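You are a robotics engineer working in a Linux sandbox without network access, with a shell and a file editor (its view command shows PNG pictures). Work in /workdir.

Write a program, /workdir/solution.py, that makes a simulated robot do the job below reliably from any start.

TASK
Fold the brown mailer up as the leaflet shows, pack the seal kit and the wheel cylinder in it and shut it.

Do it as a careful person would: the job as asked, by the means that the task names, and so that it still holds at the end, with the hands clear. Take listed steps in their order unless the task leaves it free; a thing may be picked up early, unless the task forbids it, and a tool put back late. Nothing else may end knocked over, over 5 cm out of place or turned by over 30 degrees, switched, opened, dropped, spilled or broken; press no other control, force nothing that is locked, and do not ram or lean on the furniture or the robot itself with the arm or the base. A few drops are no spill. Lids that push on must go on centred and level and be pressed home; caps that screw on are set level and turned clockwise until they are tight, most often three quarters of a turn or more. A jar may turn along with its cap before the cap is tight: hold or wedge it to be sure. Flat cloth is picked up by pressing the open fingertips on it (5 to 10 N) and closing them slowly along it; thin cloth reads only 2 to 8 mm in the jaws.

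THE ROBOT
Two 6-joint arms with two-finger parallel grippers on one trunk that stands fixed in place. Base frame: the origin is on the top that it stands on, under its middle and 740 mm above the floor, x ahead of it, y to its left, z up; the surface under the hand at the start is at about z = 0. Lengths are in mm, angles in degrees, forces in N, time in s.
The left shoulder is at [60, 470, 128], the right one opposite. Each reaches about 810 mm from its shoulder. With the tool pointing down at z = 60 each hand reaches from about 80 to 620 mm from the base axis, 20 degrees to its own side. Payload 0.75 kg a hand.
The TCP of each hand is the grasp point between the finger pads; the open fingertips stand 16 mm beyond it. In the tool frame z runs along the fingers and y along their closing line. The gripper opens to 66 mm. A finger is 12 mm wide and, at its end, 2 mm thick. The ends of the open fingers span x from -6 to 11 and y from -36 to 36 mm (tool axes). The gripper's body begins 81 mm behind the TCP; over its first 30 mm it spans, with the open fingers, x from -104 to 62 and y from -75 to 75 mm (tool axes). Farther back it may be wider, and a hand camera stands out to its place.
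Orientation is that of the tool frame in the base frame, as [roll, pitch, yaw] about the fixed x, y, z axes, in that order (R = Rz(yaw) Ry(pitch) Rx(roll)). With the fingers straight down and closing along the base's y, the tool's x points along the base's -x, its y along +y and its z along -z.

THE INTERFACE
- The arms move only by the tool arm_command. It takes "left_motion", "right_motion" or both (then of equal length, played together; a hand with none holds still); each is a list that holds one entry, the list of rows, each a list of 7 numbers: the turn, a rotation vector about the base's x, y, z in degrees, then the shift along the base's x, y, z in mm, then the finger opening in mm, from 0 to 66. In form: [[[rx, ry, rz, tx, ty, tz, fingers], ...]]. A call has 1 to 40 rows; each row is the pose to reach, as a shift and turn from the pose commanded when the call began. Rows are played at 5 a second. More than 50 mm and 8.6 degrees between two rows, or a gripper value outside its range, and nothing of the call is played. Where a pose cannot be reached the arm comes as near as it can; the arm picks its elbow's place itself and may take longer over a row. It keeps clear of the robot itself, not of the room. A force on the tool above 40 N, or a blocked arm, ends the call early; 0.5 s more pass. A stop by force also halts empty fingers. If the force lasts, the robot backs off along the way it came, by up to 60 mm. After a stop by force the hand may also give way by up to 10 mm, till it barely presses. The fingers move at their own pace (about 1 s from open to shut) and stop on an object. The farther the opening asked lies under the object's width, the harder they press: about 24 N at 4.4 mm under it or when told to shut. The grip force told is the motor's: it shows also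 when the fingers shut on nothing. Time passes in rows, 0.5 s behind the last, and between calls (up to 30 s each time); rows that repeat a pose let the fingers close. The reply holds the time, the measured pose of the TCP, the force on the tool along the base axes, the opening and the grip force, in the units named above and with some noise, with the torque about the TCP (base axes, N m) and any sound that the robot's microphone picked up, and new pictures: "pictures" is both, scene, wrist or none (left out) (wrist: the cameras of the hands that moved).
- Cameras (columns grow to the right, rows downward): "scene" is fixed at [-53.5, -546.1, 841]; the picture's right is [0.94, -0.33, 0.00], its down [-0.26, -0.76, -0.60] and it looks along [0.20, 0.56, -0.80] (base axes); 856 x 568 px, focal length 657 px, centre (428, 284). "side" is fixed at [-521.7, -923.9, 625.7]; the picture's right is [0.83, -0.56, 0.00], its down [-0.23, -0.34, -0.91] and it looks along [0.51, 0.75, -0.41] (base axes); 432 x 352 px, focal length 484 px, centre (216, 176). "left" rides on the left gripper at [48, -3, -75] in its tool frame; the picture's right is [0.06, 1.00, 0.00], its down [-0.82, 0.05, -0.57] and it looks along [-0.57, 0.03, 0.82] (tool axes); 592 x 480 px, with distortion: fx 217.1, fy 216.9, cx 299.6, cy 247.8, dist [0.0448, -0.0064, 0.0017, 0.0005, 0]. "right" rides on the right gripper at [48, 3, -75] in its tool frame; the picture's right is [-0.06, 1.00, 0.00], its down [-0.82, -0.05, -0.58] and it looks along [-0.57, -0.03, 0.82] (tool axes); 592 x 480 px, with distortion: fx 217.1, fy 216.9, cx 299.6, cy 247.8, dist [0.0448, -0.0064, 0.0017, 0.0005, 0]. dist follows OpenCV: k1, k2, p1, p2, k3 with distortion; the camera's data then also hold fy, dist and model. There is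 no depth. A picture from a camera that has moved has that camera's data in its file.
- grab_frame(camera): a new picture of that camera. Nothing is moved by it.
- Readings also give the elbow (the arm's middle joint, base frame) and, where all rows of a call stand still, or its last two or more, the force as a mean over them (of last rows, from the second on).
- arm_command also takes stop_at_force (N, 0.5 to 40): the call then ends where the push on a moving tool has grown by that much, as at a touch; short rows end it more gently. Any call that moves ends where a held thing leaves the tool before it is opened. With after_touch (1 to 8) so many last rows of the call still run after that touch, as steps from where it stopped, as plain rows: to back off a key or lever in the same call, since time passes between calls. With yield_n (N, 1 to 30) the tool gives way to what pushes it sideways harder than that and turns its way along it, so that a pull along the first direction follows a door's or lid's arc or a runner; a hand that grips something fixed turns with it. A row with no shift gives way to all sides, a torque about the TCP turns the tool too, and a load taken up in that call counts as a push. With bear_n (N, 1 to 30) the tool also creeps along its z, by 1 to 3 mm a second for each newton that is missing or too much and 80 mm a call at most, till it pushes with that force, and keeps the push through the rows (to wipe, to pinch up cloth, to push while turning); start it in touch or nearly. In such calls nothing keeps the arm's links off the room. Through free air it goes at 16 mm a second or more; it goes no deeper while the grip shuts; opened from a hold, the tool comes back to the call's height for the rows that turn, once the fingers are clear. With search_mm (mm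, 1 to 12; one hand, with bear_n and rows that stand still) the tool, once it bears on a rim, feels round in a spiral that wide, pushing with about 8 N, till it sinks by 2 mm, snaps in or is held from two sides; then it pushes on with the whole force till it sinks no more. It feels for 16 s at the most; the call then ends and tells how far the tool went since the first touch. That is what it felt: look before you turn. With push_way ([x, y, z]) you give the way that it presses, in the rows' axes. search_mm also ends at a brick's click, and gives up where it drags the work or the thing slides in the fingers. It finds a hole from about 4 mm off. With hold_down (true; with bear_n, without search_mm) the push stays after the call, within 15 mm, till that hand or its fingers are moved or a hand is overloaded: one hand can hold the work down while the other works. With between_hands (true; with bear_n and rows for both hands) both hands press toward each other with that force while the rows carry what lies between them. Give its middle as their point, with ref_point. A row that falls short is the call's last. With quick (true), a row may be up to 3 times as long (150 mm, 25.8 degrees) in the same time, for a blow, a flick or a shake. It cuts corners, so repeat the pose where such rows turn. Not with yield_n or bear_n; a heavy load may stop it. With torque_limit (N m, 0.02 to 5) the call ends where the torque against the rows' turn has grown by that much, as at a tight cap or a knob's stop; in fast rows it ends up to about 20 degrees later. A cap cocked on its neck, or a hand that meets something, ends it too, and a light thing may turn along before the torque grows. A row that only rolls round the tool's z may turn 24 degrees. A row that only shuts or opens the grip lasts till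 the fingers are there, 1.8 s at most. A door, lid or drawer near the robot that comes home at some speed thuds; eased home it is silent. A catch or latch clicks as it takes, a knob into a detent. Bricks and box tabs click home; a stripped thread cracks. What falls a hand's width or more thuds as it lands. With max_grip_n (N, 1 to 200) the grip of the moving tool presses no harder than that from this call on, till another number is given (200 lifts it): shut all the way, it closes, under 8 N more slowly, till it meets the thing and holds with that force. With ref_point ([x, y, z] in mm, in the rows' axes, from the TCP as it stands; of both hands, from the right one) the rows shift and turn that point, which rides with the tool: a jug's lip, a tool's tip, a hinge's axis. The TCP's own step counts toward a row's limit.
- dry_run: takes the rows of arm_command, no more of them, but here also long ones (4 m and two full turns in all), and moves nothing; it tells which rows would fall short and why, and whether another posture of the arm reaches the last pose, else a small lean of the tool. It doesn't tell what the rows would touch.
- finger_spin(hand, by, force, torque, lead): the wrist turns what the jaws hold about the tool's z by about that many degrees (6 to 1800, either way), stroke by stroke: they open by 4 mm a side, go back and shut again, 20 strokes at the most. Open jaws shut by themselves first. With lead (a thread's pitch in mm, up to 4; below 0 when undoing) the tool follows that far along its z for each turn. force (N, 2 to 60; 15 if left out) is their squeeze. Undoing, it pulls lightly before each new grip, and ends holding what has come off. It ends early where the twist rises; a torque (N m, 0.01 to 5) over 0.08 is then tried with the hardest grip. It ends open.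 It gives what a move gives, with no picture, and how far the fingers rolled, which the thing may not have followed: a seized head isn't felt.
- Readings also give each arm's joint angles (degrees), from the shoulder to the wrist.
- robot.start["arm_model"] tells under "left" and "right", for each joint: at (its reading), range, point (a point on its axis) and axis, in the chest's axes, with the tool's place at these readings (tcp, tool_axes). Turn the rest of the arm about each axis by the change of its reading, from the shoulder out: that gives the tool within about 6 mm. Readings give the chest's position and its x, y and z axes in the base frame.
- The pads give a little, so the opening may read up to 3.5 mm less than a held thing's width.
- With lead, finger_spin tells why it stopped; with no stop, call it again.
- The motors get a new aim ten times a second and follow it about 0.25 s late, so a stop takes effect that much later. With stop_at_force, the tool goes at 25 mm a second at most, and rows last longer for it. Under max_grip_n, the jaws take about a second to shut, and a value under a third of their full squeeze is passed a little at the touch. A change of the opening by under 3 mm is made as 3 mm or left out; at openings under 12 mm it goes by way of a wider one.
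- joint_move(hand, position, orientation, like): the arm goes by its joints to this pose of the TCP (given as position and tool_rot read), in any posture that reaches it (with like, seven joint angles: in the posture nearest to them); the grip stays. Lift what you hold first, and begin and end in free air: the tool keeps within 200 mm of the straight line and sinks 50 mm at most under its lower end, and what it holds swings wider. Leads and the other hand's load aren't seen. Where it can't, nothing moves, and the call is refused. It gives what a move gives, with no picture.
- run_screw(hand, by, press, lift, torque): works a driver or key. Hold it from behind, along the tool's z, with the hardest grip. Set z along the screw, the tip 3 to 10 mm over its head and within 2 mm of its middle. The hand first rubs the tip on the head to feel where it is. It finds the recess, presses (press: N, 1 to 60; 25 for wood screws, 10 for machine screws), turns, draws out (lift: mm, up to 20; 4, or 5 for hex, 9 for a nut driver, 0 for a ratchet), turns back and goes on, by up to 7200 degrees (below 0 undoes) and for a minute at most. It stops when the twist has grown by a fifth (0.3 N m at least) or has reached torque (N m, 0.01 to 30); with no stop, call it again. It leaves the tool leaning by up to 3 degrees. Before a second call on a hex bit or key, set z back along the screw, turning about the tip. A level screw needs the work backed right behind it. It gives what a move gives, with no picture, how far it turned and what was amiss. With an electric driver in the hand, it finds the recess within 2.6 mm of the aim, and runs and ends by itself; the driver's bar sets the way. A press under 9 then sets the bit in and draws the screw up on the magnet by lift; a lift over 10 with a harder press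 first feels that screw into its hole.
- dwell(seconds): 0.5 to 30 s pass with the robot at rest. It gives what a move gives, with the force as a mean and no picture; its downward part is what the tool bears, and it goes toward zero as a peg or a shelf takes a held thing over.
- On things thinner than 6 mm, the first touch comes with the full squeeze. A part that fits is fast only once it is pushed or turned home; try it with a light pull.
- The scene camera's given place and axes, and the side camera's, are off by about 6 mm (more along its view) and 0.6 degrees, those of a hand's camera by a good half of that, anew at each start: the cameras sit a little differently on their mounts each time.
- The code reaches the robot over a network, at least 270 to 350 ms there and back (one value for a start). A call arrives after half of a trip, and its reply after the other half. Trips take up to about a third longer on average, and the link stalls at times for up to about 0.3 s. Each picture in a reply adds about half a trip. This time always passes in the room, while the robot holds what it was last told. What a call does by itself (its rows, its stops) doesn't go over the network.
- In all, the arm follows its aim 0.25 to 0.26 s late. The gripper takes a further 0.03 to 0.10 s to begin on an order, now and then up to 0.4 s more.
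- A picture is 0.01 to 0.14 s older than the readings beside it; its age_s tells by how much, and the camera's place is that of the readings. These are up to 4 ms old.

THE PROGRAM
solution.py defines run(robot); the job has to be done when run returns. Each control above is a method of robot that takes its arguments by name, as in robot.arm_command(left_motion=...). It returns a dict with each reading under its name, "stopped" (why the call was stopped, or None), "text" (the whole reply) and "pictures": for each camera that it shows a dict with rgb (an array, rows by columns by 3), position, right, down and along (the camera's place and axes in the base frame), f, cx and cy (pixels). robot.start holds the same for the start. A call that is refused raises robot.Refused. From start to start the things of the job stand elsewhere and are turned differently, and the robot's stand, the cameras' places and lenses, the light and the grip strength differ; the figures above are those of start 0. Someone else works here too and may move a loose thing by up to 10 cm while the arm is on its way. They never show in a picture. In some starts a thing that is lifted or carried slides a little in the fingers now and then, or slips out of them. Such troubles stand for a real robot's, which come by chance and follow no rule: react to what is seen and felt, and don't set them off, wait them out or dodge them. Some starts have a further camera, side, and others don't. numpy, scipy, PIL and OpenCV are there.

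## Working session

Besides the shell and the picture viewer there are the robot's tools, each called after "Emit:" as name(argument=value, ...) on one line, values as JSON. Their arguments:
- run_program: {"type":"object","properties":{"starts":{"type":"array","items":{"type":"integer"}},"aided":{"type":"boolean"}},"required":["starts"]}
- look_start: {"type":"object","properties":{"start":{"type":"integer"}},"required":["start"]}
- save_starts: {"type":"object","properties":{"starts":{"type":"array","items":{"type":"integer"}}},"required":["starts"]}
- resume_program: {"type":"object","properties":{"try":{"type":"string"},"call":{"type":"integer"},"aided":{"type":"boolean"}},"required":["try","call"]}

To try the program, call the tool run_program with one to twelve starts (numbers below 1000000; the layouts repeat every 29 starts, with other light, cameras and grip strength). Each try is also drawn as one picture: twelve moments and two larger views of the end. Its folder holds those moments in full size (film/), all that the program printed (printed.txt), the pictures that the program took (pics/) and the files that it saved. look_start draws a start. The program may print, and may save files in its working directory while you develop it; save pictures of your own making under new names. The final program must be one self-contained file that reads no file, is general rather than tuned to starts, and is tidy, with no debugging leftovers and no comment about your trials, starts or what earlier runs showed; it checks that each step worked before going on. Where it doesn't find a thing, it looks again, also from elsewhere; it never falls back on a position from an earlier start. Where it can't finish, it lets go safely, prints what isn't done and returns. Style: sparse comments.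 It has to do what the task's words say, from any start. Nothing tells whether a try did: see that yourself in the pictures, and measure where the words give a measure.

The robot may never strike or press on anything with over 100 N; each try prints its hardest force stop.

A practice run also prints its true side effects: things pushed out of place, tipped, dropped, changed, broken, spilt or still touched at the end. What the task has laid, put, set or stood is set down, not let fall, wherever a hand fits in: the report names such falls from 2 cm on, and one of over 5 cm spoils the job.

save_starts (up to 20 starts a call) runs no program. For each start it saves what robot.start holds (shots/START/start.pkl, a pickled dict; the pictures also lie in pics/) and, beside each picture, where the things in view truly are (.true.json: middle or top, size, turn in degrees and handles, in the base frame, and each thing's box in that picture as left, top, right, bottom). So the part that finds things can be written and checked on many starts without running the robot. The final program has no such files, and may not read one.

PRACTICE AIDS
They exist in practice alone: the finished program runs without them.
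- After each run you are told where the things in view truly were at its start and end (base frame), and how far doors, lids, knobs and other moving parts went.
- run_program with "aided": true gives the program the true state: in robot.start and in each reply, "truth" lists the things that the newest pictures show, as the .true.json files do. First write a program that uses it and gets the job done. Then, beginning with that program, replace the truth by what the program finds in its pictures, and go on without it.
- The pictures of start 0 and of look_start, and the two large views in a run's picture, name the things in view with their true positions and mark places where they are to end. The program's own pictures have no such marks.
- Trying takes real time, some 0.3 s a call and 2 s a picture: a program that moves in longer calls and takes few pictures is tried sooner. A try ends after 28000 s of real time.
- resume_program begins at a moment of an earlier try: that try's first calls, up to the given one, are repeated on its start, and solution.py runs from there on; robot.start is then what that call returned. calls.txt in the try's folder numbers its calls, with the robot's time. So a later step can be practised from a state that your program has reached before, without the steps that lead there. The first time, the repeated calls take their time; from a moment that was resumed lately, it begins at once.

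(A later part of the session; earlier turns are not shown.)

```bash
cd /workdir; cat dev/see.py dev/dbg.py
```

```text
def survey():
    """Points along the panels' edges with their outward normals, a map of the flat blank, and which crease moves which panel."""
    rim, chart, moves = [], np.full((500, 500), -1, np.int16), np.eye(len(PANELS), dtype=bool)
    for k, (parent, _, _, shape) in enumerate(PANELS.values()):
        shape = np.array(shape, float); cv2.fillPoly(chart, [np.int32((shape + CHART) * 16)], k, shift=4)
        sense = np.sign(cv2.contourArea(np.float32(shape), True))
        for a, b in zip(shape, np.roll(shape, -1, 0)):
            length = np.linalg.norm(b - a); t = (b - a) / length; n = int(length / 6.5)
            rim += [(k, *(a + t * length * (i + .5) / n), t[1] * sense, -t[0] * sense) for i in range(n)]
        if parent: moves[:, k] |= moves[:, list(PANELS).index(parent)]
    rim = np.array(rim); return rim[:, 0].astype(int), rim[:, 1:3], rim[:, 3:], chart, moves
CHART = A(170, 250)
RIM_PANEL, RIM_AT, RIM_OUT, PANEL_MAP, MOVES = survey()
CREASE_AT = np.array([(*p[1], 1.5) for p in PANELS.values()])
CREASE_WAY = np.array([(p[2][1], -p[2][0], 0) for p in PANELS.values()], float)
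def twists(axes, points):
    """Shift and turn, per degree, of turns about axes through points."""
    return np.radians(np.c_[np.cross(points, axes), axes])
def free_twists(R, p): return np.r_[np.c_[R.T, np.zeros((3, 3))], twists(R.T, p)]
class Guess:
    """Unknowns, with what is expected of them."""
    def __init__(s, mean, doubt):
        s.mean = np.array(mean, float); s.x = s.mean.copy(); s.doubt = np.zeros_like(s.x) + doubt; s.left = s.doubt.copy()
def layout(place, bends):
    """The frames of all panels."""
    m = Mailer(); m.p, m.yaw, m.angle = A(*place[:2], 0), place[2], dict(zip(PANELS, bends))
    return [np.array(k) for k in zip(*m.frames().values())]
class View:
    """A picture without distortion. rig holds the errors of joints and mount, own what is left of them in this picture."""
    def __init__(s, c, rig, hand, hidden, slack):
        U, _, V = np.linalg.svd(np.array([c['right'], c['down'], c['along']], float).T); R, p = U @ V, np.array(c['position'], float)
        s.K = np.array([[c['f'], 0, c['cx']], [0, c.get('fy', c['f']), c['cy']], [0, 0, 1.]]); s.rgb = np.asarray(c['rgb'])
        s.mask = np.zeros(s.rgb.shape[:2], np.uint8)
        if 'dist' in c:
            flat = cv2.undistort(np.dstack([s.rgb, s.mask + 255]), s.K, np.array(c['dist'], float)); s.rgb, s.mask = flat[..., :3].copy(), cv2.dilate(np.uint8(flat[..., 3] < 255), None)
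        s.rig, s.hand, s.hidden, s.own = rig, hand, hidden, Guess(np.zeros(6), np.repeat(slack, 3))
        if hand: s.q = hand.q(); p0, R0 = hand.kin.fk(s.q); R, p = R0.T @ R, (p - p0) @ R0
        s.mount = R, p; s.update()
        light = cv2.GaussianBlur(np.log(s.rgb.astype(np.float32) + 10), (0, 0), .6)
        for hull in hidden: s.cover(hull)
        s.img = np.dstack([light.mean(2), 2.5 * (light[..., 0] - light[..., 2]), np.full_like(light[..., 0], .5)]); s.img[s.mask > 0] = np.nan
    def update(s):
        R, p = s.mount; R, p = rotv(s.rig.x[9:]) @ R, p + s.rig.x[6:9]; Rt, pivot, joints = np.eye(3), A(200, 100, 0), np.zeros((6, 6))
        if s.hand:
            pt, Rt, J, at = s.hand.kin.fk(s.q + s.rig.x[:6], True); R, p, pivot, joints = Rt @ R, pt + Rt @ p, pt + Rt @ TIP, twists(J[3:].T, at)
        Q = rotv(s.own.x[3:]); s.R, s.p = Q @ R, Q @ (p - pivot) + pivot + s.own.x[:3]
        s.twists = np.r_[joints, free_twists(Rt, s.p), free_twists(np.eye(3), pivot)]; s.M = s.R @ s.K.T
    def pixel(s, P):
        Q = (P - s.p) @ s.M; return np.where(Q[..., 2:] > 8, Q[..., :2] / np.maximum(Q[..., 2:], 8), -99)
    def rays(s, q): return np.concatenate([q, np.ones_like(q[..., :1])], -1) @ np.linalg.inv(s.M)
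    def at(s, q): return cv2.remap(s.img, np.float32(q), None, cv2.INTER_LINEAR, borderValue=(np.nan,) * 3)
    def cover(s, hull):
        Q = (hull - s.p) @ s.M; a, b = Q[Q[:, 2] > 8][:, None], Q[Q[:, 2] <= 8][None]
        Q = np.r_[a[:, 0], (a + (b - a) * (a[..., 2:] - 8) / (a[..., 2:] - b[..., 2:])).reshape(-1, 3)]
        if len(Q): cv2.fillConvexPoly(s.mask, cv2.convexHull(np.int32(Q[:, :2] / Q[:, 2:])), 1)
    def cast(s, F, rays):
        """The panel that each ray meets first (or -1), and how far along."""
        eye = np.einsum('kji,kj->ki', F[0], s.p - F[1]); D = rays @ F[0]
        far = ((3 * (eye[:, 2] > 1.5) - eye[:, 2])[:, None] / (D[..., 2] + 1e-9))
        u, v = (np.clip(eye[:, i, None] + far * D[..., i] + CHART[i] + .5, 0, 499).astype(int) for i in (0, 1))
        far = np.where((PANEL_MAP[v, u] == np.arange(len(eye))[:, None]) & (far > 0), far, np.inf); first = far.min(0)
        return np.where(first < np.inf, far.argmin(0), -1), first
    def edges(s, F, panels=None):
        """The edges that face the camera: panel, place, way across the line of sight, and whether anything but card lies behind."""
        side = ((s.p - F[1]) * F[0][:, :, 2]).sum(1) > 1.5; i = slice(None) if panels is None else panels[RIM_PANEL]; k = RIM_PANEL[i]; R = F[0][k]
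        P = np.einsum('nij,nj->ni', R, np.c_[RIM_AT[i], 3 * side[k]]) + F[1][k]; out = np.einsum('nij,nj->ni', R[:, :, :2], RIM_OUT[i]); ray = P - s.p
        across = unit(np.cross(ray, np.cross(out, R[:, :, 2]))); slant = (across * out).sum(1); across *= np.sign(slant)[:, None]
        hit, far = (x.reshape(2, -1) for x in s.cast(F, np.r_[ray - 2.5 * out, ray + 5 * across]))
        flush = (hit[1] >= 0) & (np.abs((F[0][hit[1], :, 2] * R[:, :, 2]).sum(1)) > .9) & (side[hit[1]] == side[k])
        keep = (hit[0] == k) & (np.abs(slant) > .15) & ~flush & ((far[1] - 1) * np.linalg.norm(ray, axis=1) > -9)
        return k[keep], P[keep], across[keep], hit[1][keep] < 0
    def learn(s, F=None):
        """Rates each pixel as card by its colour, from where card is expected, or else as brighter and browner than the table."""
        q = grid(range(2, s.img.shape[1], 6), range(2, s.img.shape[0], 6)); c = s.at(q[None])[0]; rays = s.rays(q); seen = np.isfinite(c[:, 0])
        spot = s.p - rays * (s.p[2] / np.minimum(rays[:, 2:], -1e-3)); near = seen & (np.linalg.norm(spot[:, :2] - (230, 50), axis=1) < (700 if s.hand else 430)) & (spot[:, 0] > -40)
        img = np.nan_to_num(s.img[..., :2])
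        if near.sum() < 50: return
        if F is None:
            tone = np.percentile(c[near, 1], 60); wood = near & (c[:, 1] > tone - .4); d = img - np.percentile(c[wood, :2], 40, axis=0)
            s.img[..., 2] = np.clip(d[..., 0] * 1.6 + d[..., 1] * 1., 0, 1) * (d[..., 1] > -.4); return
        card = seen & (s.cast(F, rays)[0] >= 0); cell = np.clip((img - (2.3, -1)) * (16, 14), 0, 63).astype(np.uint8); cells = cell[np.int32(q[:, 1]), np.int32(q[:, 0])].astype(int) @ (64, 1)
        count = lambda pick: cv2.GaussianBlur(np.float32(np.bincount(cells[pick], minlength=4096).reshape(64, 64)), (0, 0), 1.)
        yes, no = count(card), count(near & ~card); s.img[..., 2] = ((yes + .01) / (yes + no + .03))[cell[..., 0], cell[..., 1]]
def edginess(inner, outer, open_):
    """How well two colours fit an edge of card, from 0 to 1."""
    step = np.minimum(np.hypot(inner[..., 0] - outer[..., 0], inner[..., 1] - outer[..., 1]) / .3, 1)
    return step * inner[..., 2] * np.where(open_, 1 - outer[..., 2], .5)
def place_search(views, place, bends, reach, step, about):
    """Tries shifts and turns all round a place. Returns the best."""
    n = np.ceil(np.divide(reach, step)); H = grid(*(np.arange(-k, k + 1) * d for k, d in zip(n[[0, 0, 1]], A(*step)[[0, 0, 1]]))); F = layout(place, bends); score = 0
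    turns, which = np.unique(H[:, 2], return_inverse=True); Q = np.array([Rz(a) for a in turns]); shift = (H * (1, 1, 0) + about)[:, None]
    for v in views:
        _, P, across, open_ = (x[::2] for x in v.edges(F)); gap = np.maximum(.7 * step[0], 1.5 * np.linalg.norm(P - v.p, axis=1, keepdims=True) / v.K[0, 0])
        if not len(P): continue
        inner, outer = (v.at(v.pixel(((P + k * gap * across - about) @ Q.transpose(0, 2, 1))[which] + shift)) for k in (-1, 1))
        score = score + np.nansum(edginess(inner, outer, open_) - .12, 1)
    h = H[np.argmax(score - 2 * ((H / A(*reach)[[0, 0, 1]]) ** 2).sum(1))]
    return A(*(Rz(h[2]) @ (A(*place[:2], 0) - about) + about + h * (1, 1, 0))[:2], place[2] + h[2])
def bend_search(views, place, bends, j):
    """Tries the angles of one crease."""
    def score(a):
        bends.x[j] = a; F = layout(place, bends.x); total = -((a - bends.mean[j]) / bends.doubt[j]) ** 2 / 2
        for v in views:
            _, P, across, open_ = v.edges(F, MOVES[j])
            if len(P): total += np.nansum(edginess(*v.at(v.pixel(P + 3.5 * A(-1, 1)[:, None, None] * across)), open_) - .12)
        return total
    n = int(bends.doubt[j] * .8); bends.x[j] = max(bends.mean[j] + np.arange(-n, n + 1) * 3.5, key=score)
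def match(v, F, reach):
    """Looks for each edge within reach (mm) of where it should be. Keeps in the view: panel, point, normal, offset along it, weight."""
    k, P, across, open_ = v.edges(F); q = v.pixel(P); seen = np.isfinite(v.at(q[None])[0, :, 0]) if len(P) else np.zeros(0, bool)
    k, P, across, open_, q = (x[seen] for x in (k, P, across, open_, q)); v.found = None
    if len(P) < 3: return
    tangent = v.pixel(P + unit(np.cross(across, P - v.p))) - q; n = unit(tangent[:, ::-1] * (1, -1)); scale = ((v.pixel(P + across) - q) * n).sum(1); n *= np.sign(scale)[:, None]
    scale = np.clip(np.abs(scale), .7, 2); tap = .5 * np.maximum(scale, 1); t = np.arange(-2 * reach - 8, 2 * reach + 9.)
    line = q[:, None] + (n * tap[:, None])[:, None] * t[:, None]; c = sum(v.at(line + d * unit(tangent)[:, None] * scale[:, None, None]) for d in (-2, 0, 2)) / 3
    slope = np.hypot(*(c[:, 2:, :2] - c[:, :-2, :2]).transpose(2, 0, 1) * A(1, .5)[:, None, None]); slope = (slope[:, 5:-7] + 2 * slope[:, 6:-6] + slope[:, 7:-5]) / 4
    wide = (c[:, :-4] + c[:, 2:-2] + c[:, 4:]) / 3; fit = edginess(wide[:, :-12], wide[:, 12:], open_[:, None])
    peak = (slope[:, 1:-1] >= slope[:, :-2]) & (slope[:, 1:-1] > slope[:, 2:]); off = t[8:-8] * tap[:, None]
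    rate = np.nan_to_num(fit * peak * np.sqrt(np.minimum(slope[:, 1:-1] / .25, 1))); best = (rate * np.exp(-.6 * (off / scale[:, None] / reach) ** 2)).argmax(1); i = np.arange(len(P))
    a, b, c = (slope[i, best + d] for d in range(3)); off = off[i, best] + np.nan_to_num(tap * .5 * (a - c) / np.minimum(a - 2 * b + c, -1e-6))
    v.found = dict(k=k, at=np.einsum('nji,nj->ni', F[0][k], P - F[1][k]), n=n, goal=(q * n).sum(1) + off, w=np.clip(rate[i, best] / .3 - .15, 0, 1), scale=scale,
                   clear=np.isfinite(fit[:, fit.shape[1] // 2]), open=open_)
def solve(views, bends, tol, rounds=3):
    """Robust least squares for all unknowns that the views hang on. tol is the misfit, in mm, from which a point counts less."""
    views = [v for v in views if v.found]; blocks = list(dict.fromkeys([bends] + [g for v in views for g in (v.place, v.rig, v.own)]))
    ends = np.cumsum([len(g.x) for g in blocks]); cols = {g: np.arange(e - len(g.x), e) for g, e in zip(blocks, ends)}
    for _ in range(rounds):
        H = np.diag(np.concatenate([g.doubt ** -2. for g in blocks])); rhs = H @ np.concatenate([g.mean - g.x for g in blocks]); frames = {}
        for v in views:
            F = frames[v.place] = frames.get(v.place) or layout(v.place.x, bends.x); f = v.found; k = f['k']
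            P = np.einsum('nij,nj->ni', F[0][k], f['at']) + F[1][k]; q = v.pixel(P); along = (q * f['n']).sum(1)
            g = (f['n'] @ v.M[:, :2].T - along[:, None] * v.M[:, 2]) / np.maximum((P - v.p) @ v.M[:, 2:], 8) / f['scale'][:, None]; g = np.c_[g, np.cross(P, g)]
            creases = twists(np.einsum('kij,kj->ki', F[0], CREASE_WAY), np.einsum('kij,kj->ki', F[0], CREASE_AT) + F[1])
            J = np.c_[g @ creases.T * MOVES[:, k].T, g @ free_twists(np.eye(3), F[1][0])[[0, 1, 5]].T, -g @ v.twists.T]
            f['miss'] = miss = (f['goal'] - along) / f['scale']; w = f['w'] / (1 + (miss / tol) ** 2) ** 2 / tol ** 2
            c = np.concatenate([cols[x] for x in (bends, v.place, v.rig, v.own)]); H[np.ix_(c, c)] += J.T @ (J * w[:, None]); rhs[c] += J.T @ (w * miss)
        C = np.linalg.inv(H); d = C @ rhs
        for g in blocks: g.x = g.x + d[cols[g]]; g.left = np.sqrt(np.diag(C))[cols[g]]
        for v in views: v.update()
    return C, cols
def refine(views, bends, reaches):
    for reach in reaches:
        for v in views: match(v, layout(v.place.x, bends.x), reach)
        solve(views, bends, max(reach / 2.5, .9))
def support(views, panels=None):
    """How many of the edge points in view were found where they belong, and how many were in view."""
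    good = seen = 0
    for f in (v.found for v in views if v.found):
        pick = f['clear'] & (True if panels is None else panels[f['k']]); hit = (f['w'] > .25) & (np.abs(f['miss']) < 1.6)
        good += int((pick & hit).sum()); seen += int((pick & (hit | f['open'])).sum())
    return good, seen
FINGER = np.array([(x, y, z) for z, xs, ys in ((17.5, (-7, 11), (-1.5, 4)), (-36, (-24, 24), (1, 29)), (-53, (-30, 30), (2, 35)), (-75, (-30, 30), (2, 35))) for x in xs for y in ys], float)
def rod(a, b, r): return np.vstack([p + r * grid(*[(-1, 1)] * 3) for p in (a, b)])
def bulk(h, own):
    """Convex shapes round a hand and its arm. Its own camera sees only the fingers."""
    p, R, _, at = h.kin.fk(h.q() + h.dq, True); shape = FINGER + (0 if own else 3) * np.sign(FINGER - FINGER.mean(0))
    parts = [(shape + (0, h.width() / 2, 0)) * (1, k, 1) for k in (-1, 1)]
    if not own: parts += [grid((-38, 30), (-80, 80), (-110, -70)), grid((25, 66), (-14, 14), (-100, -68)), grid((-120, 38), (-36, 36), (-155, -90)), grid((-38, 38), (-38, 38), (-235, -105))]
    return [x @ R.T + p for x in parts] + ([] if own else [rod(at[4], at[2], 36), rod(at[2], at[1], 36), rod(at[1], at[0] * (1, 1, 0), 55)])
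POLE = [rod(A(0, 0, 40), A(0, 0, 50), 42), rod(A(-5, 0, 90), A(-100, 0, 650), 20)]
def find_flat(v, guess, reach):
    """Fits the flat blank to one picture, whose camera may be some degrees off. Tells whether it fits."""
    flat = Guess(np.zeros(len(PANELS)), 1e-3); rig, slack = v.rig, v.own.doubt; v.rig = Guess(rig.x, 1e-3); v.own.doubt = np.repeat((8., 3.), 3); x = guess; v.learn()
    for span, step in ([(reach, (25, 10))] if reach[0] > 50 else []) + [((40, 12), (8, 3))]: x = place_search([v], x, flat.x, span, step, A(*x[:2], 0) + Rz(x[2]) @ A(50, 0, 0))
    v.place = Guess(x, (20, 20, 6)); refine([v], flat, (14, 9)); v.learn(layout(v.place.x, flat.x)); refine([v], flat, (6, 4, 3))
    good, seen = support([v]); v.rig, v.own.doubt = rig, slack
    return good > max(45, .7 * seen)
def calibrate(views, place):
    """Finds the errors of joints and camera mounts from pictures that were each fitted to the flat blank."""
    flat = Guess(np.zeros(len(PANELS)), 1e-3)
    for v in views: v.place = place; v.found['w'] = v.found['w'] * (np.abs(v.found['miss']) < 2); v.own.x = np.zeros(6); v.update()
    for tol in (30, 8, 3, 1): solve(views, flat, tol, 2)
    return flat
def take_view(b, name, slack):
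    hand = {'left': b.L, 'right': b.R}.get(name); hidden = POLE + [x for h in (b.L, b.R) for x in bulk(h, h is hand)]
    return View(b.call('grab_frame', camera=name)['pictures'][name], b.rigs[name], hand, hidden, slack)
import pickle, os, json
LOG = open('log.txt', 'w')
np.set_printoptions(precision=1, suppress=True, linewidth=200)
def log(*a): print(*a, file=LOG, flush=True)
MOCK = os.getcwd() == '/tmp/mock'
WATCH, ALL = False, ('scene', 'left', 'right')
TRUTH, TRACE, N, STEP = {}, [], [0], ['']
NAMES = {'front wall': 'front', 'back wall': 'back', 'lid': 'lid', 'tuck flap': 'tuck'}
for _s, _n in (('left', 'L'), ('right', 'R')):
    NAMES.update({_s + k: v + _n for k, v in ((' front ear', 'fear'), (' back ear', 'bear'), (' lid wing', 'wing'), (' outer wall', 'outer'), (' wall top', 'top'), (' inner wall', 'inner'))})
KNOWN = tuple(h + k + ':' for h in ('left_', 'right_') for k in ('position', 'tool_rot', 'force', 'torque', 'gripper_width', 'gripper_force', 'joint angles', 'elbow')) + ('time_s', 'chest', 'taken', 'stops so', 'left_mean', 'right_mean', 'left joints allow', 'right joints allow', 'left_still', 'right_still')
def take(r):
    for x in r.get('truth') or []:
        k = x['name'].replace('brown mailer ', ''); TRUTH[NAMES.get(k, k)] = x
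_call, _go = Bot.call, Bot.go
def _logged(s, name, **a):
    N[0] += 1; r = _call(s, name, **a); take(r)
    if name == 'grab_frame' and STEP[0] == 'start' and not MOCK: pickle.dump((r, s.last), open('%03d_tour_%s.pkl' % (N[0], a['camera']), 'wb'))
    for l in r.get('text', '').split('\n'):
        if l and not l.startswith(KNOWN) and name != 'grab_frame': log(N[0], '>>', l[:230])
    return r
def _traced(s, ways, *a, **k):
    q0 = {h: h.q() for h in ways}
    r = _go(s, ways, *a, **k)
    for h in ways:
        TRACE.append(dict(n=N[0], h=h.name, q0=q0[h], q=h.q(), aim=h.aim, way=h.way, bias=h.bias, qc=h.aim + h.lead(h.aim), F=h.get('force'), M=h.get('torque'), z=h.tip()[2], stop=r['stopped']))
    if r['stopped'] and 'limit' in r['stopped']: raise Failed('stop')
    return r
Bot.call, Bot.go = _logged, _traced
def show(b, tag, *hs, off=TIP):
    m = b.box
    for h in hs or (b.L, b.R):
        log(N[0], tag, h.name[0], 'tip', m.local(h.tip(off)), 'err', (h.tip(off) - h.aimed(off)[0]) @ Rz(m.yaw), 'F', (h.get('force') @ Rz(m.yaw)).round(), 'w', h.width())
def peek(b, tag, cams=('scene',), use=True, **expect):
    TRUTH.clear(); m = b.box
    if MOCK:
        b.r.expect(b, tag, expect); return
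    if not use or tag.startswith('roll'):
        if not WATCH: return
    for c in ALL if use and not tag.startswith('roll') else cams:
        r = b.call('grab_frame', camera=c)
        pickle.dump((r, dict(b.last, expect=expect, step=STEP[0])), open('%03d_%s_%s.pkl' % (N[0], tag, c), 'wb'))
    t = TRUTH.get('brown mailer')
    log(N[0], tag, 't', b.last['time_s'], t and (t['centre'], t['yaw'] + 90, t['tilt']), ' '.join('%s=%.0f' % (k, TRUTH[k]['now']) for k in PANELS if abs(TRUTH.get(k, {}).get('now', 0)) >= 1.5))
    if use:
        if t and t['tilt'] < 3: m.p, m.yaw = A(*t['centre'][:2], 0), t['yaw'] + 90
        m.angle.update({k: TRUTH[k]['now'] for k in PANELS if 'now' in TRUTH.get(k, {})})
def steps(robot, todo):
    """Runs the steps; /workdir/resume.pkl (if there) is the state saved after one of them."""
    old = pickle.load(open('/workdir/resume.pkl', 'rb')) if os.path.exists('/workdir/resume.pkl') else None
    if old: robot.start.setdefault('arm_model', old['arm_model'])
    b = Bot(robot); model = robot.start['arm_model']; take(robot.start)
    if MOCK: robot.bot = b
    if old:
        for h in (b.L, b.R): vars(h).update(old[h.name])
        vars(b.box).update(old['box']); vars(b).update(old['bot']); N[0] = old['n']; b.rigs = {k: Guess(x, 1e-3) for k, x in old['rigs'].items()}
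        names = [n for n, _ in todo]; todo = todo[names.index(old['step'] + 'R' * (old['step'] not in names)) + 1:]
        if MOCK: robot.place(old)
    for name, f in todo:
        log('==', name); STEP[0] = name
        try: f(b)
        except Failed as e: log('FAILED', e); peek(b, 'failed', ('scene', 'left', 'right')); return
        st = dict(step=name, n=N[0], arm_model=model, box=vars(b.box), last={k: v for k, v in b.last.items() if k != 'pictures'},
                  bot={k: v for k, v in vars(b).items() if k not in ('r', 'last', 'box', 'L', 'R', 'rigs')}, rigs={k: g.x for k, g in b.rigs.items()})
        for h in (b.L, b.R): st[h.name] = {k: v for k, v in vars(h).items() if k not in ('bot', 'kin')}
        pickle.dump(st, open('state_%s.pkl' % name, 'wb'))
```

```bash
cd /workdir; cat dev/job.py | head -200
```

```text
class Failed(Exception): pass
DOWNWARD = dict(push_way=[0, 0, -1])
def pad(R, width):
    """The tip of the lower finger."""
    a, c = TIP + A(0, width / 2, 0), TIP - A(0, width / 2, 0)
    return a if (R @ a)[2] < (R @ c)[2] else c
def nose(R, way, width=0):
    """How far the fingertips stand out from their middle along a way."""
    C = np.array([(x, y, 16.) for x in (-6, 11) for y in (-width / 2 - 2, width / 2 + 2)])
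    return ((C - TIP) @ R.T @ way).max()
def sole(R, width=0):
    """The lowest point of the fingertips, from their middle."""
    C = (np.array([(x, y, 16.) for x in (-6, 11) for y in (-width / 2 - 2, width / 2 + 2)]) - TIP) @ R.T
    w = np.exp(C[:, 2].min() - C[:, 2]); return A(*(w @ C / w.sum())[:2], C[:, 2].min())
def give(h):
    """How far the arm yields upward, in mm per N."""
    return .1 + .9 * (np.linalg.norm((h.tip() - h.kin.point[0])[:2]) / 600) ** 2
def touch(b, h, p, R, off):
    """Sets a fingertip lightly on the table. Returns the height at which it came to rest."""
    p = p + ((R @ (off - TIP))[2] + nose(R, -UP, h.grip)) * UP
    b.go({h: [(p + 20 * UP, R), (p + 9 * UP,)]}, off=off, speed=8)
    b.settle({h: (p + 6 * UP, R)}, off=off, n=2)
    b.go({h: [(p - max(2, 3 * give(h)) * UP,)]}, off=off, speed=4)
    for _ in range(4):
        z = h.tip(off)[2]; b.go({h: [(h.aimed(off)[0] - 1.5 * UP,)]}, off=off)
        if z - h.tip(off)[2] < .4: break
    log('  touch', h.name[0], 'z %.1f give %.2f pen %.1f' % (h.tip(off)[2] - p[2], give(h), (h.tip(off) - h.aimed(off)[0])[2]), 'F', h.get('force'))
    return h.tip(off)[2]
def hold(b, goals, force=18, **kw):
    """Presses on the card with the fingertips."""
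    low = {h: p - sole(R, h.grip) for h, (p, R) in goals.items()}
    b.go({h: [(low[h] + 24 * UP, goals[h][1]), (low[h] + 8 * UP,)] for h in goals}, speed=14)
    b.settle({h: (low[h] + 5 * UP, goals[h][1]) for h in goals}, tol=2, n=1)
    b.go({h: [(low[h],)] for h in goals}, speed=4, hold=0)
    b.go({h: [(low[h],)] for h in goals}, hold=7, bear_n=force, **DOWNWARD, **kw)
    for h in goals: log('  hold', h.name[0], b.box.local(h.tip() - low[h] + b.box.p), 'F', h.get('force'), h.get('torque').tolist())
def let_go(b, hands, by=60):
    """Lifts hands that pressed. Pressing has shifted their commanded poses, which are set anew."""
    b.go({h: [(h.tip() + 25 * UP,), (h.tip() + 25 * UP - (by - 25) * h.true()[1][:, 2],)] for h in hands}, speed=20, hold=0)
    for h in hands: b.resync(h)
def flip(b, h, hinge, out, length, Q, to):
    """Bends a flat flap up: one fingertip presses on the card by the crease, the jaws draw the other against the flap's edge,
    and the hand turns about the crease. Q gives the hand for each tilt."""
    off = pad(Q(15), 66); other = lambda: h.tip(TIP - (off - TIP) * h.width() / 66); mine = lambda: h.tip(TIP + (off - TIP) * h.width() / 66); tilt = 1.8
    tell = lambda t: log('   ', t, 'out', b.box.local(mine()), 'in', b.box.local(other()), 'tilt %.1f' % tilt, 'F', (h.get('force') @ Rz(b.box.yaw)).round(), 'w', h.width(), h.get('gripper_force'))
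    touch(b, h, hinge + out * (length + 2.5), Q(7), off); tell('touch'); table = mine()[2]
    force = float(np.interp(give(h), (.3, .6), (11, 14))); p = h.aimed(off)[0] + 2 * UP; b.go({h: [(p, Q(7)), (p - 2 * out, Q(tilt))]}, off=off, hold=0); tell('set'); b.go({h: [(None,)]}, hold=6, bear_n=force, **DOWNWARD); tell('down'); card = other()[2]
    for _ in range(5):
        miss = mine()[2] - table - max(0, other()[2] - card)
        if -.3 < miss < .4: break
        tilt += (miss - .1) * .7; b.go({h: [(None, Q(tilt))]}, off=2 * TIP - off, hold=2, bear_n=force, **DOWNWARD); tell('level')
    b.go({h: [(None, None, 45)]}, hold=4, max_grip_n=force * .7); tell('nip')
    p, R = h.true(); pivot = (hinge + 1.5 * UP - p) @ R
    if h.width() > 54.5:
        b.go({h: [(h.aimed(pivot)[0] - 11 * out, Q(tilt - to))]}, off=pivot, turn=4, bear_n=force * .75, hold=0, **DOWNWARD); tell('flip'); peek(b, 'flip', (h.name,), use=False)
    p, R = h.tip(pivot), h.aimed()[1]; rock = lambda a: rotv(out * a) @ R
    b.go({h: [(p + 10 * UP, None, min(66, h.width() + 4)), (p + 17 * UP, rock(14), 66), (p + 22 * UP, rock(-14)), (p + 60 * UP + 14 * out, Q(0))]}, off=pivot, speed=12, hold=0, max_grip_n=200); b.resync(h)
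def raise_edge(b, h, name, at, heading, length, roll, to=36):
    """at is a point of the flap's crease."""
    m = b.box; Q = lambda t: m.aim(heading, t, roll); off = pad(Q(15), 66); out = lambda: -m.way(*Rz(heading)[:, 0]); flat = at - length * Rz(heading)[:2, 0]
    travel(b, h, (m.at(*flat, 60) + 10 * out(), Q(6)), grip=66, off=off); peek(b, 'before', (h.name,))
    for k in range(3):
        flip(b, h, m.at(*at, 0), out(), length, Q, to); peek(b, 'let', (h.name,), **{name: 13})
        if m.on(name, *flat, 0)[2] > 7: return
    b.bad = 1
def scoop(b, h, name, flat, heading, roll, skew=0, tilt=40):
    """Gets the lower finger under the raised edge of a flap."""
    m = b.box; R = m.aim(heading + skew, tilt, roll); off = pad(R, 66); out = -m.way(*Rz(heading)[:, 0])
    edge = m.on(name, *flat, 0) * A(1, 1, .3) + 1.5 * UP; travel(b, h, (edge + 12 * out + 60 * UP, R), grip=66, off=off)
    b.go({h: [(edge + 12 * out + 12 * UP,)]}, off=off, speed=14); b.settle({h: (edge + 10 * out + 5 * UP, R)}, off=off, n=1, tol=0); b.settle({h: (edge + 6 * out, R)}, off=off, n=2); show(b, 'low', h, off=off)
    b.go({h: [(edge - 17 * out,)]}, off=off, speed=6); show(b, 'under', h, off=off)
def flips(b):
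    travel(b, b.R, (A(300, -150, 150), aim(90, 20, 0)))
    b.bad = 0; raise_edge(b, b.L, 'innerR', A(-28, -160), 90, 63, 90)
    raise_edge(b, b.L, 'front', A(-51.5, -38), 0, 65.1, -90)
    raise_edge(b, b.L, 'tuck', A(216.1, -22), 180, 58.1, 90)
    if b.bad: raise Failed('not raised')
def follow(b, h, way, off=TIP, lag=0, most=28, near=2.5, tries=3, loose=None):
    """Goes through poses under load, one at a time, and leads by what the arm has yielded so far."""
    for k, (p, *rest) in enumerate(way + way[-1:] * tries):
        if b.go({h: [(p + lag, *rest)]}, speed=9, off=off, hold=0)['stopped']: return None
        lack = p - h.tip(off); log('    lack', lack @ Rz(b.box.yaw), 'lag', (lag + 0 * p) @ Rz(b.box.yaw), 'F', (h.get('force') @ Rz(b.box.yaw)).round(), 'other', (b.L if h is b.R else b.R).get('force').round()) if k >= len(way) - 1 else 0
        if k >= len(way) - 1 and np.linalg.norm(lack) < near: break
        lag = lag + .85 * lack; lag *= min(1, most / np.linalg.norm(lag))
        if loose is not None: lag -= loose * (lag @ loose - np.clip(lag @ loose, -14, 4 + k))
    return lag
def arc(at, a0, a1, step=9): return [at(a) for a in np.linspace(a0, a1, int(abs(a1 - a0) / step) + 2)[1:]]
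TOUR = [((285, 280, 210, 35, 0, -35), (295, 10, 190, 70, 5, -65)), ((195, 215, 135, 180, 55, -150), (135, -50, 100, 115, 15, -85)),
        ((235, 190, 140, -80, 55, 135), (155, -95, 110, 160, 45, -110)), ((105, 270, 150, -60, 55, -140), (215, -35, 110, 40, 35, 155)),
        ((140, 255, 105, 5, 45, 180), (315, 45, 185, 125, 40, 25)), ((245, 290, 130, -135, 35, -10), (215, -95, 160, 75, 45, -10))]
def start(b):
    """Finds the blank, and from pictures of it the errors of the arms' joints and of the cameras."""
    b.rigs = {h.name: Guess(np.zeros(12), np.repeat((3, 3, 3, .4), 3)) for h in (b.L, b.R)}; b.rigs['scene'] = Guess(np.zeros(12), np.repeat((1e-3, 1e-3, 8, .6), 3))
    def overview():
        v = take_view(b, 'scene', (.1, .01)); return v if find_flat(v, A(150, 150, 0), (200, 180)) else None
    for _ in range(3):
        first = None if MOCK else overview(); views = [first] if first else []; place = Guess(first.place.x if first else (150, 150, 0), (60, 60, 30))
        for poses in TOUR:
            b.go({h: h.swing(A(*k[:3]), aim(*k[3:]), 66, TIP) for h, k in zip((b.L, b.R), poses)}, speed=42, turn=7.8)
            for h in (b.L, b.R):
                h.learn()
                if MOCK: peek(b, 'tour'); continue
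                v = take_view(b, h.name, (.35, .1)); ok = find_flat(v, place.x, (40, 12) if views else (200, 180)); log('  tour', h.name, ok, support([v]))
                if ok:
                    if not views: place = Guess(v.place.x, (60, 60, 30))
                    views.append(v); flat = calibrate(views, place); h.dq = b.rigs[h.name].x[:6]
        if MOCK: return
        last = first and overview()
        if last and np.abs(last.place.x - place.x).max() > 4 or min(sum(v.hand is h for v in views) for h in (b.L, b.R)) < 4: log('  again'); continue
        refine(views, flat, (3, 3)); good, seen = support(views)
        if good > .85 * seen: break
    else: raise Failed('the blank was not found')
    for h in (b.L, b.R): h.dq = b.rigs[h.name].x[:6]
    log('  cal', place.x, good, seen, *(b.rigs[k].x for k in b.rigs), np.sqrt(np.mean([v.own.x ** 2 for v in views], 0)) * 10)
    b.rigs = {k: Guess(g.x, 1e-3) for k, g in b.rigs.items()}; b.box.p, b.box.yaw = A(*place.x[:2], 0), place.x[2]; peek(b, 'start')
def drag(b, x, y, goal, hands=None, along=0, tol=6):
    """Moves the mailer with hands that press on it already. It takes two to turn it. It draws back early and goes forward late."""
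    m, hands = b.box, hands or (b.L, b.R)
    for k in range(4):
        yaw = goal if len(hands) > 1 else m.yaw
        if abs(yaw - m.yaw) < tol * .42 and np.linalg.norm(A(x, y, 0) - m.p) < tol: break
        spot = {h: (m.local(h.tip()), Rz(-m.yaw) @ h.aimed()[1], h.aimed()[0] - h.tip()) for h in hands}
        turn, step = (yaw - m.yaw) * 1.1, A(x, y, 0) - m.p; n = int(max(abs(turn) / 3, np.linalg.norm(step) / 10)) + 1
        pace = lambda t: A(t if turn < 8 else t * t if step[0] > 0 else 1 - (1 - t) ** 3, t, t)
        at = lambda p, R, lead, t: (m.p + step * pace(t) + Rz(m.yaw + turn * t) @ p + lead, Rz(m.yaw + turn * t * along) @ R)
        b.go({h: [at(*spot[h], k / n) for k in range(1, n + 1)] for h in hands}, bear_n=8, **DOWNWARD); show(b, 'moved'); peek(b, 'moved', pose=(x, y, yaw))
SPOTS = np.array([(u, v, 3) for u, v in grid(range(-100, 260, 10), range(-210, 211, 10)) if PANEL_MAP[int(v + CHART[1]) - 12:, int(u + CHART[0]) - 12:][:25, :25].min() >= 0])
def turn1(b):
    """Slides the flat blank to where the left hand can get at its flaps."""
    m, L, R = b.box, b.L, b.R; stance = {L: aim(-10, 0, 0), R: aim(108, 30, 0)}; goal = A(148, 166, 53)
    for _ in range(7):
        turn = (goal[2] - m.yaw + 180) % 360 - 180; m.yaw = goal[2] - turn
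        if abs(turn) < 4 and np.linalg.norm(m.p[:2] - goal[:2]) < 10: return
        for part in [k for k in (1, .7, .5, .3) if abs(turn) * k < 52] + [0]:
            yaw = m.yaw + turn * part; end = A(min(goal[0], 372 - 280 * np.cos(np.radians(max(abs(yaw) - 16, 0)))), goal[1], 0)
            P = np.array([SPOTS @ Rz(m.yaw).T + m.p, SPOTS @ Rz(yaw).T + end]); x, y = P[..., 0], P[..., 1]
            left = ((np.linalg.norm(P[..., :2] - L.kin.point[0][:2], axis=2) > 215) & (x > 70) & (x < 280) & (np.hypot(x, y) > 170)).all(0); right = ((x > 135) & (x < 285) & (np.abs(y - 50) < 75)).all(0)
            gap = np.where(left[:, None] & right, (y[:, :, None] - y[:, None]).min(0), 0) if part else -np.linalg.norm(SPOTS[:, None], axis=2) + 999 * left[:, None]
            i, j = np.unravel_index(gap.argmax(), gap.shape)
            if gap[i, j] > 165: break
        spots = {L: SPOTS[i], R: SPOTS[j]} if part else {L: SPOTS[i]}; goals = lambda: {h: (m.at(*p), stance[h]) for h, p in spots.items()}; log('  stage', part, end, yaw, *spots.values(), gap[i, j])
        b.go({h: h.swing(p + 90 * UP, Q, 0, TIP) for h, (p, Q) in goals().items()}); before = m.p; peek(b, 'above')
        if np.linalg.norm(m.p - before) > 15: continue
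        hold(b, goals(), 6); drag(b, *end[:2], yaw, list(spots), tol=6 if part == 1 else 14); let_go(b, spots, 70); peek(b, 'shifted')
    raise Failed('the blank could not be moved')
FLANKS = np.array([(x, y * (2 + .44 * d), -d) for d in np.arange(0, 60, 1.) for x in (min(-8, -5 - .33 * d), max(9, 5 + .33 * d)) for y in (-1, 1)])
def face(m, name, u, v, R, inner=False, top=99):
    """Where the shut fingertips are when they, or their flanks up to top above them, bear on a panel's outer (or inner) face, for each angle of its crease."""
    _, _, out, shape = PANELS[name]; rest = max(np.dot(shape, out)) - np.dot((u, v), out)
    def at(a):
        F = m.frames(**{name: a})[name][0]; n = F[:, 2] * (-1 if inner else 1); Q = R(a) if callable(R) else R; P = FLANKS @ Q.T
        return m.on(name, u, v, 3 * inner, **{name: a}) - n * (P @ n)[(P @ F @ A(*out, 0) < rest) & (P[:, 2] < top)].max(), Q
    return at
def travel(b, h, *poses, grip=0, off=TIP):
    for p, R in poses: b.go({h: h.swing(p, R, grip, off)}, off=off, hold=0)
def blend(m, a0, a1, R0, R1): return lambda a: m.aim(*(A(*R0) + (A(*R1) - R0) * np.clip((a - a0) / (a1 - a0), 0, 1)))
def crease(b, h, name, at, a0, forces=(20, 23, 25, 26), to=160):
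    """Folds a wall over nearly flat, as its crease springs back by half."""
    m = b.box; follow(b, h, arc(at, a0, 140), tries=0); p0 = h.tip(); way = m.way(-.3 * PANELS[name][2][0], 0, -.95); angles = np.arange(175, 120, -5)
    for f in forces:
        b.go({h: [(None,)]}, hold=7, bear_n=f, push_way=[*map(float, way)]); got = np.interp(h.tip()[2], [at(a)[0][2] for a in angles], angles)
        peek(b, 'deep%d' % f, use=False, **{name: 160}); log('    got', got, 'F', h.get('force'), m.local(h.tip()))
        if got >= to: break
    h.sunk(h.tip() - p0 + way * (f - 8) * give(h)); b.go({h: arc(at, 150, 75, 12)})
def hold_outer(b, u, tilt=45):
    m, R = b.box, b.R; Q = m.aim(85 if u < 0 else 97, tilt, 0)
    travel(b, R, (m.at(u, -155, 70), Q)); hold(b, {R: (m.at(u, -141, 3), Q)}, 18); peek(b, 'held')
def back_in(b): hold_outer(b, -8); scoop(b, b.L, 'tuck', (274.2, -22), 180, 90)
chain = lambda a: dict(back=a, lid=a * .2, tuck=12)
def back_up(b):
    m, L = b.box, b.L; Q = L.aimed()[1]; off = pad(Q, 66); at = lambda a: (m.on('tuck', 254, -22, 0, **chain(a)), Q)
    b.go({L: arc(at, 2, 58, 6)}, off=off, speed=15); peek(b, 'up', use=False, **chain(58))
    b.go({L: arc(at, 58, 22, 6) + [(at(20)[0] + m.way(45, 0, 0),)]}, off=off, speed=20); peek(b, 'free', back=27, lid=1, tuck=10)
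    if m.angle['back'] < 10: raise Failed('back')
def back_over(b):
    m, L = b.box, b.L; Q = m.aim(180, 48, 180); edge = m.on('tuck', 274.2, -22, 0); top = lambda a: m.on('tuck', 274.2, -22, 0, **chain(a)) + m.way(-2, 0, -28)
    travel(b, L, (edge + m.way(25, 0, -28), Q))
    b.go({L: [(edge + m.way(-2, 0, -28),)] + [(top(a),) for a in np.linspace(m.angle['back'] + 3, 62, 5)]}, speed=15); peek(b, 'up', use=False, **chain(62))
    at = lambda a: face(m, 'back', np.interp(a, (95, 135), (104, 124)), -60, blend(m, 110, 170, (180, 48, 180), (180, 32, 180)))(a); b.go({L: [at(66)]}, speed=12); peek(b, 'down', use=False, back=66, lid=8, tuck=10)
    crease(b, L, 'back', at, 66); b.go({L: [(at(75)[0] + m.way(30, 0, 0),)]}); b.resync(L); peek(b, 'free', back=89, lid=1, bearL=-38, bearR=-38)
def back_ear_(b):
    m, L = b.box, b.L; at = face(m, 'bearR', 85, -116, m.aim(172, 43, 180), top=25); p, Q = at(m.angle['bearR'] - 22)
    travel(b, L, (m.at(105, -80, 38), Q)); b.go({L: [(p,)] + arc(at, -50, 62)}, speed=12); peek(b, 'ear', use=False, bearR=62); b.go({L: [(m.at(60, -122, 38),), (m.at(120, -110, 70),)]}); peek(b, 'free', bearR=28, back=88)
def turn2(b):
    m, L, R = b.box, b.L, b.R; Q = m.aim(-90, 0, -10)
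    travel(b, L, (m.at(150, -40, 280), m.aim(180, 20, 180)), (m.at(-70, 60, 290), Q), (m.at(-70, 60, 80), Q))
    hold(b, {L: (m.at(-70, 60, 3), Q)}, 8); peek(b, 'pressed'); drag(b, 266, 158, 11, along=.7); let_go(b, [L, R]); peek(b, 'shifted')
def front_in(b): hold_outer(b, 6); scoop(b, b.L, 'front', (-116.6, -38), 0, -90, skew=-18)
def front_up(b):
    m, L = b.box, b.L; Q = L.aimed()[1]; off = pad(Q, 66); at = lambda a: (m.on('front', -100, -38, -5 * min(a / 45, 1), front=a), Q)
    follow(b, L, arc(at, 5, 92), off, tries=0); peek(b, 'up', use=False, front=90)
    b.go({L: arc(at, 92, 40) + [(at(40)[0] + m.way(-30, 10, 5),), (at(40)[0] + m.way(-30, 10, 40),)]}, off=off); peek(b, 'free', front=48)
def front_over(b):
    m, L = b.box, b.L; at = lambda a: face(m, 'front', np.interp(a, (95, 135), (-104, -111)), -62, blend(m, 60, 170, (-32, 42, -160), (-26, 30, -160)))(a); a0 = max(m.angle['front'] - 3, 35); p, Q = at(a0)
    travel(b, L, (p + m.way(-22, 15, 50), Q), (p + m.way(-22, 5, 3), Q)); b.go({L: [(p,)]}, speed=12); peek(b, 'ready', use=False)
    crease(b, L, 'front', at, a0, (22, 24, 25, 26), 154); b.go({L: [(at(75)[0] + m.way(-20, 10, 60),)]}); b.resync(L); peek(b, 'free', front=89, fearL=-38, fearR=-38)
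class Side:
    """The mailer as seen for the work on one side. Figures are given for the right one and mirrored for the left."""
    def __init__(s, b, end):
        s.m, s.end, s.k = b.box, end, 1 if end == 'R' else -1; s.work, s.hold = (b.R, b.L)[::s.k]
```

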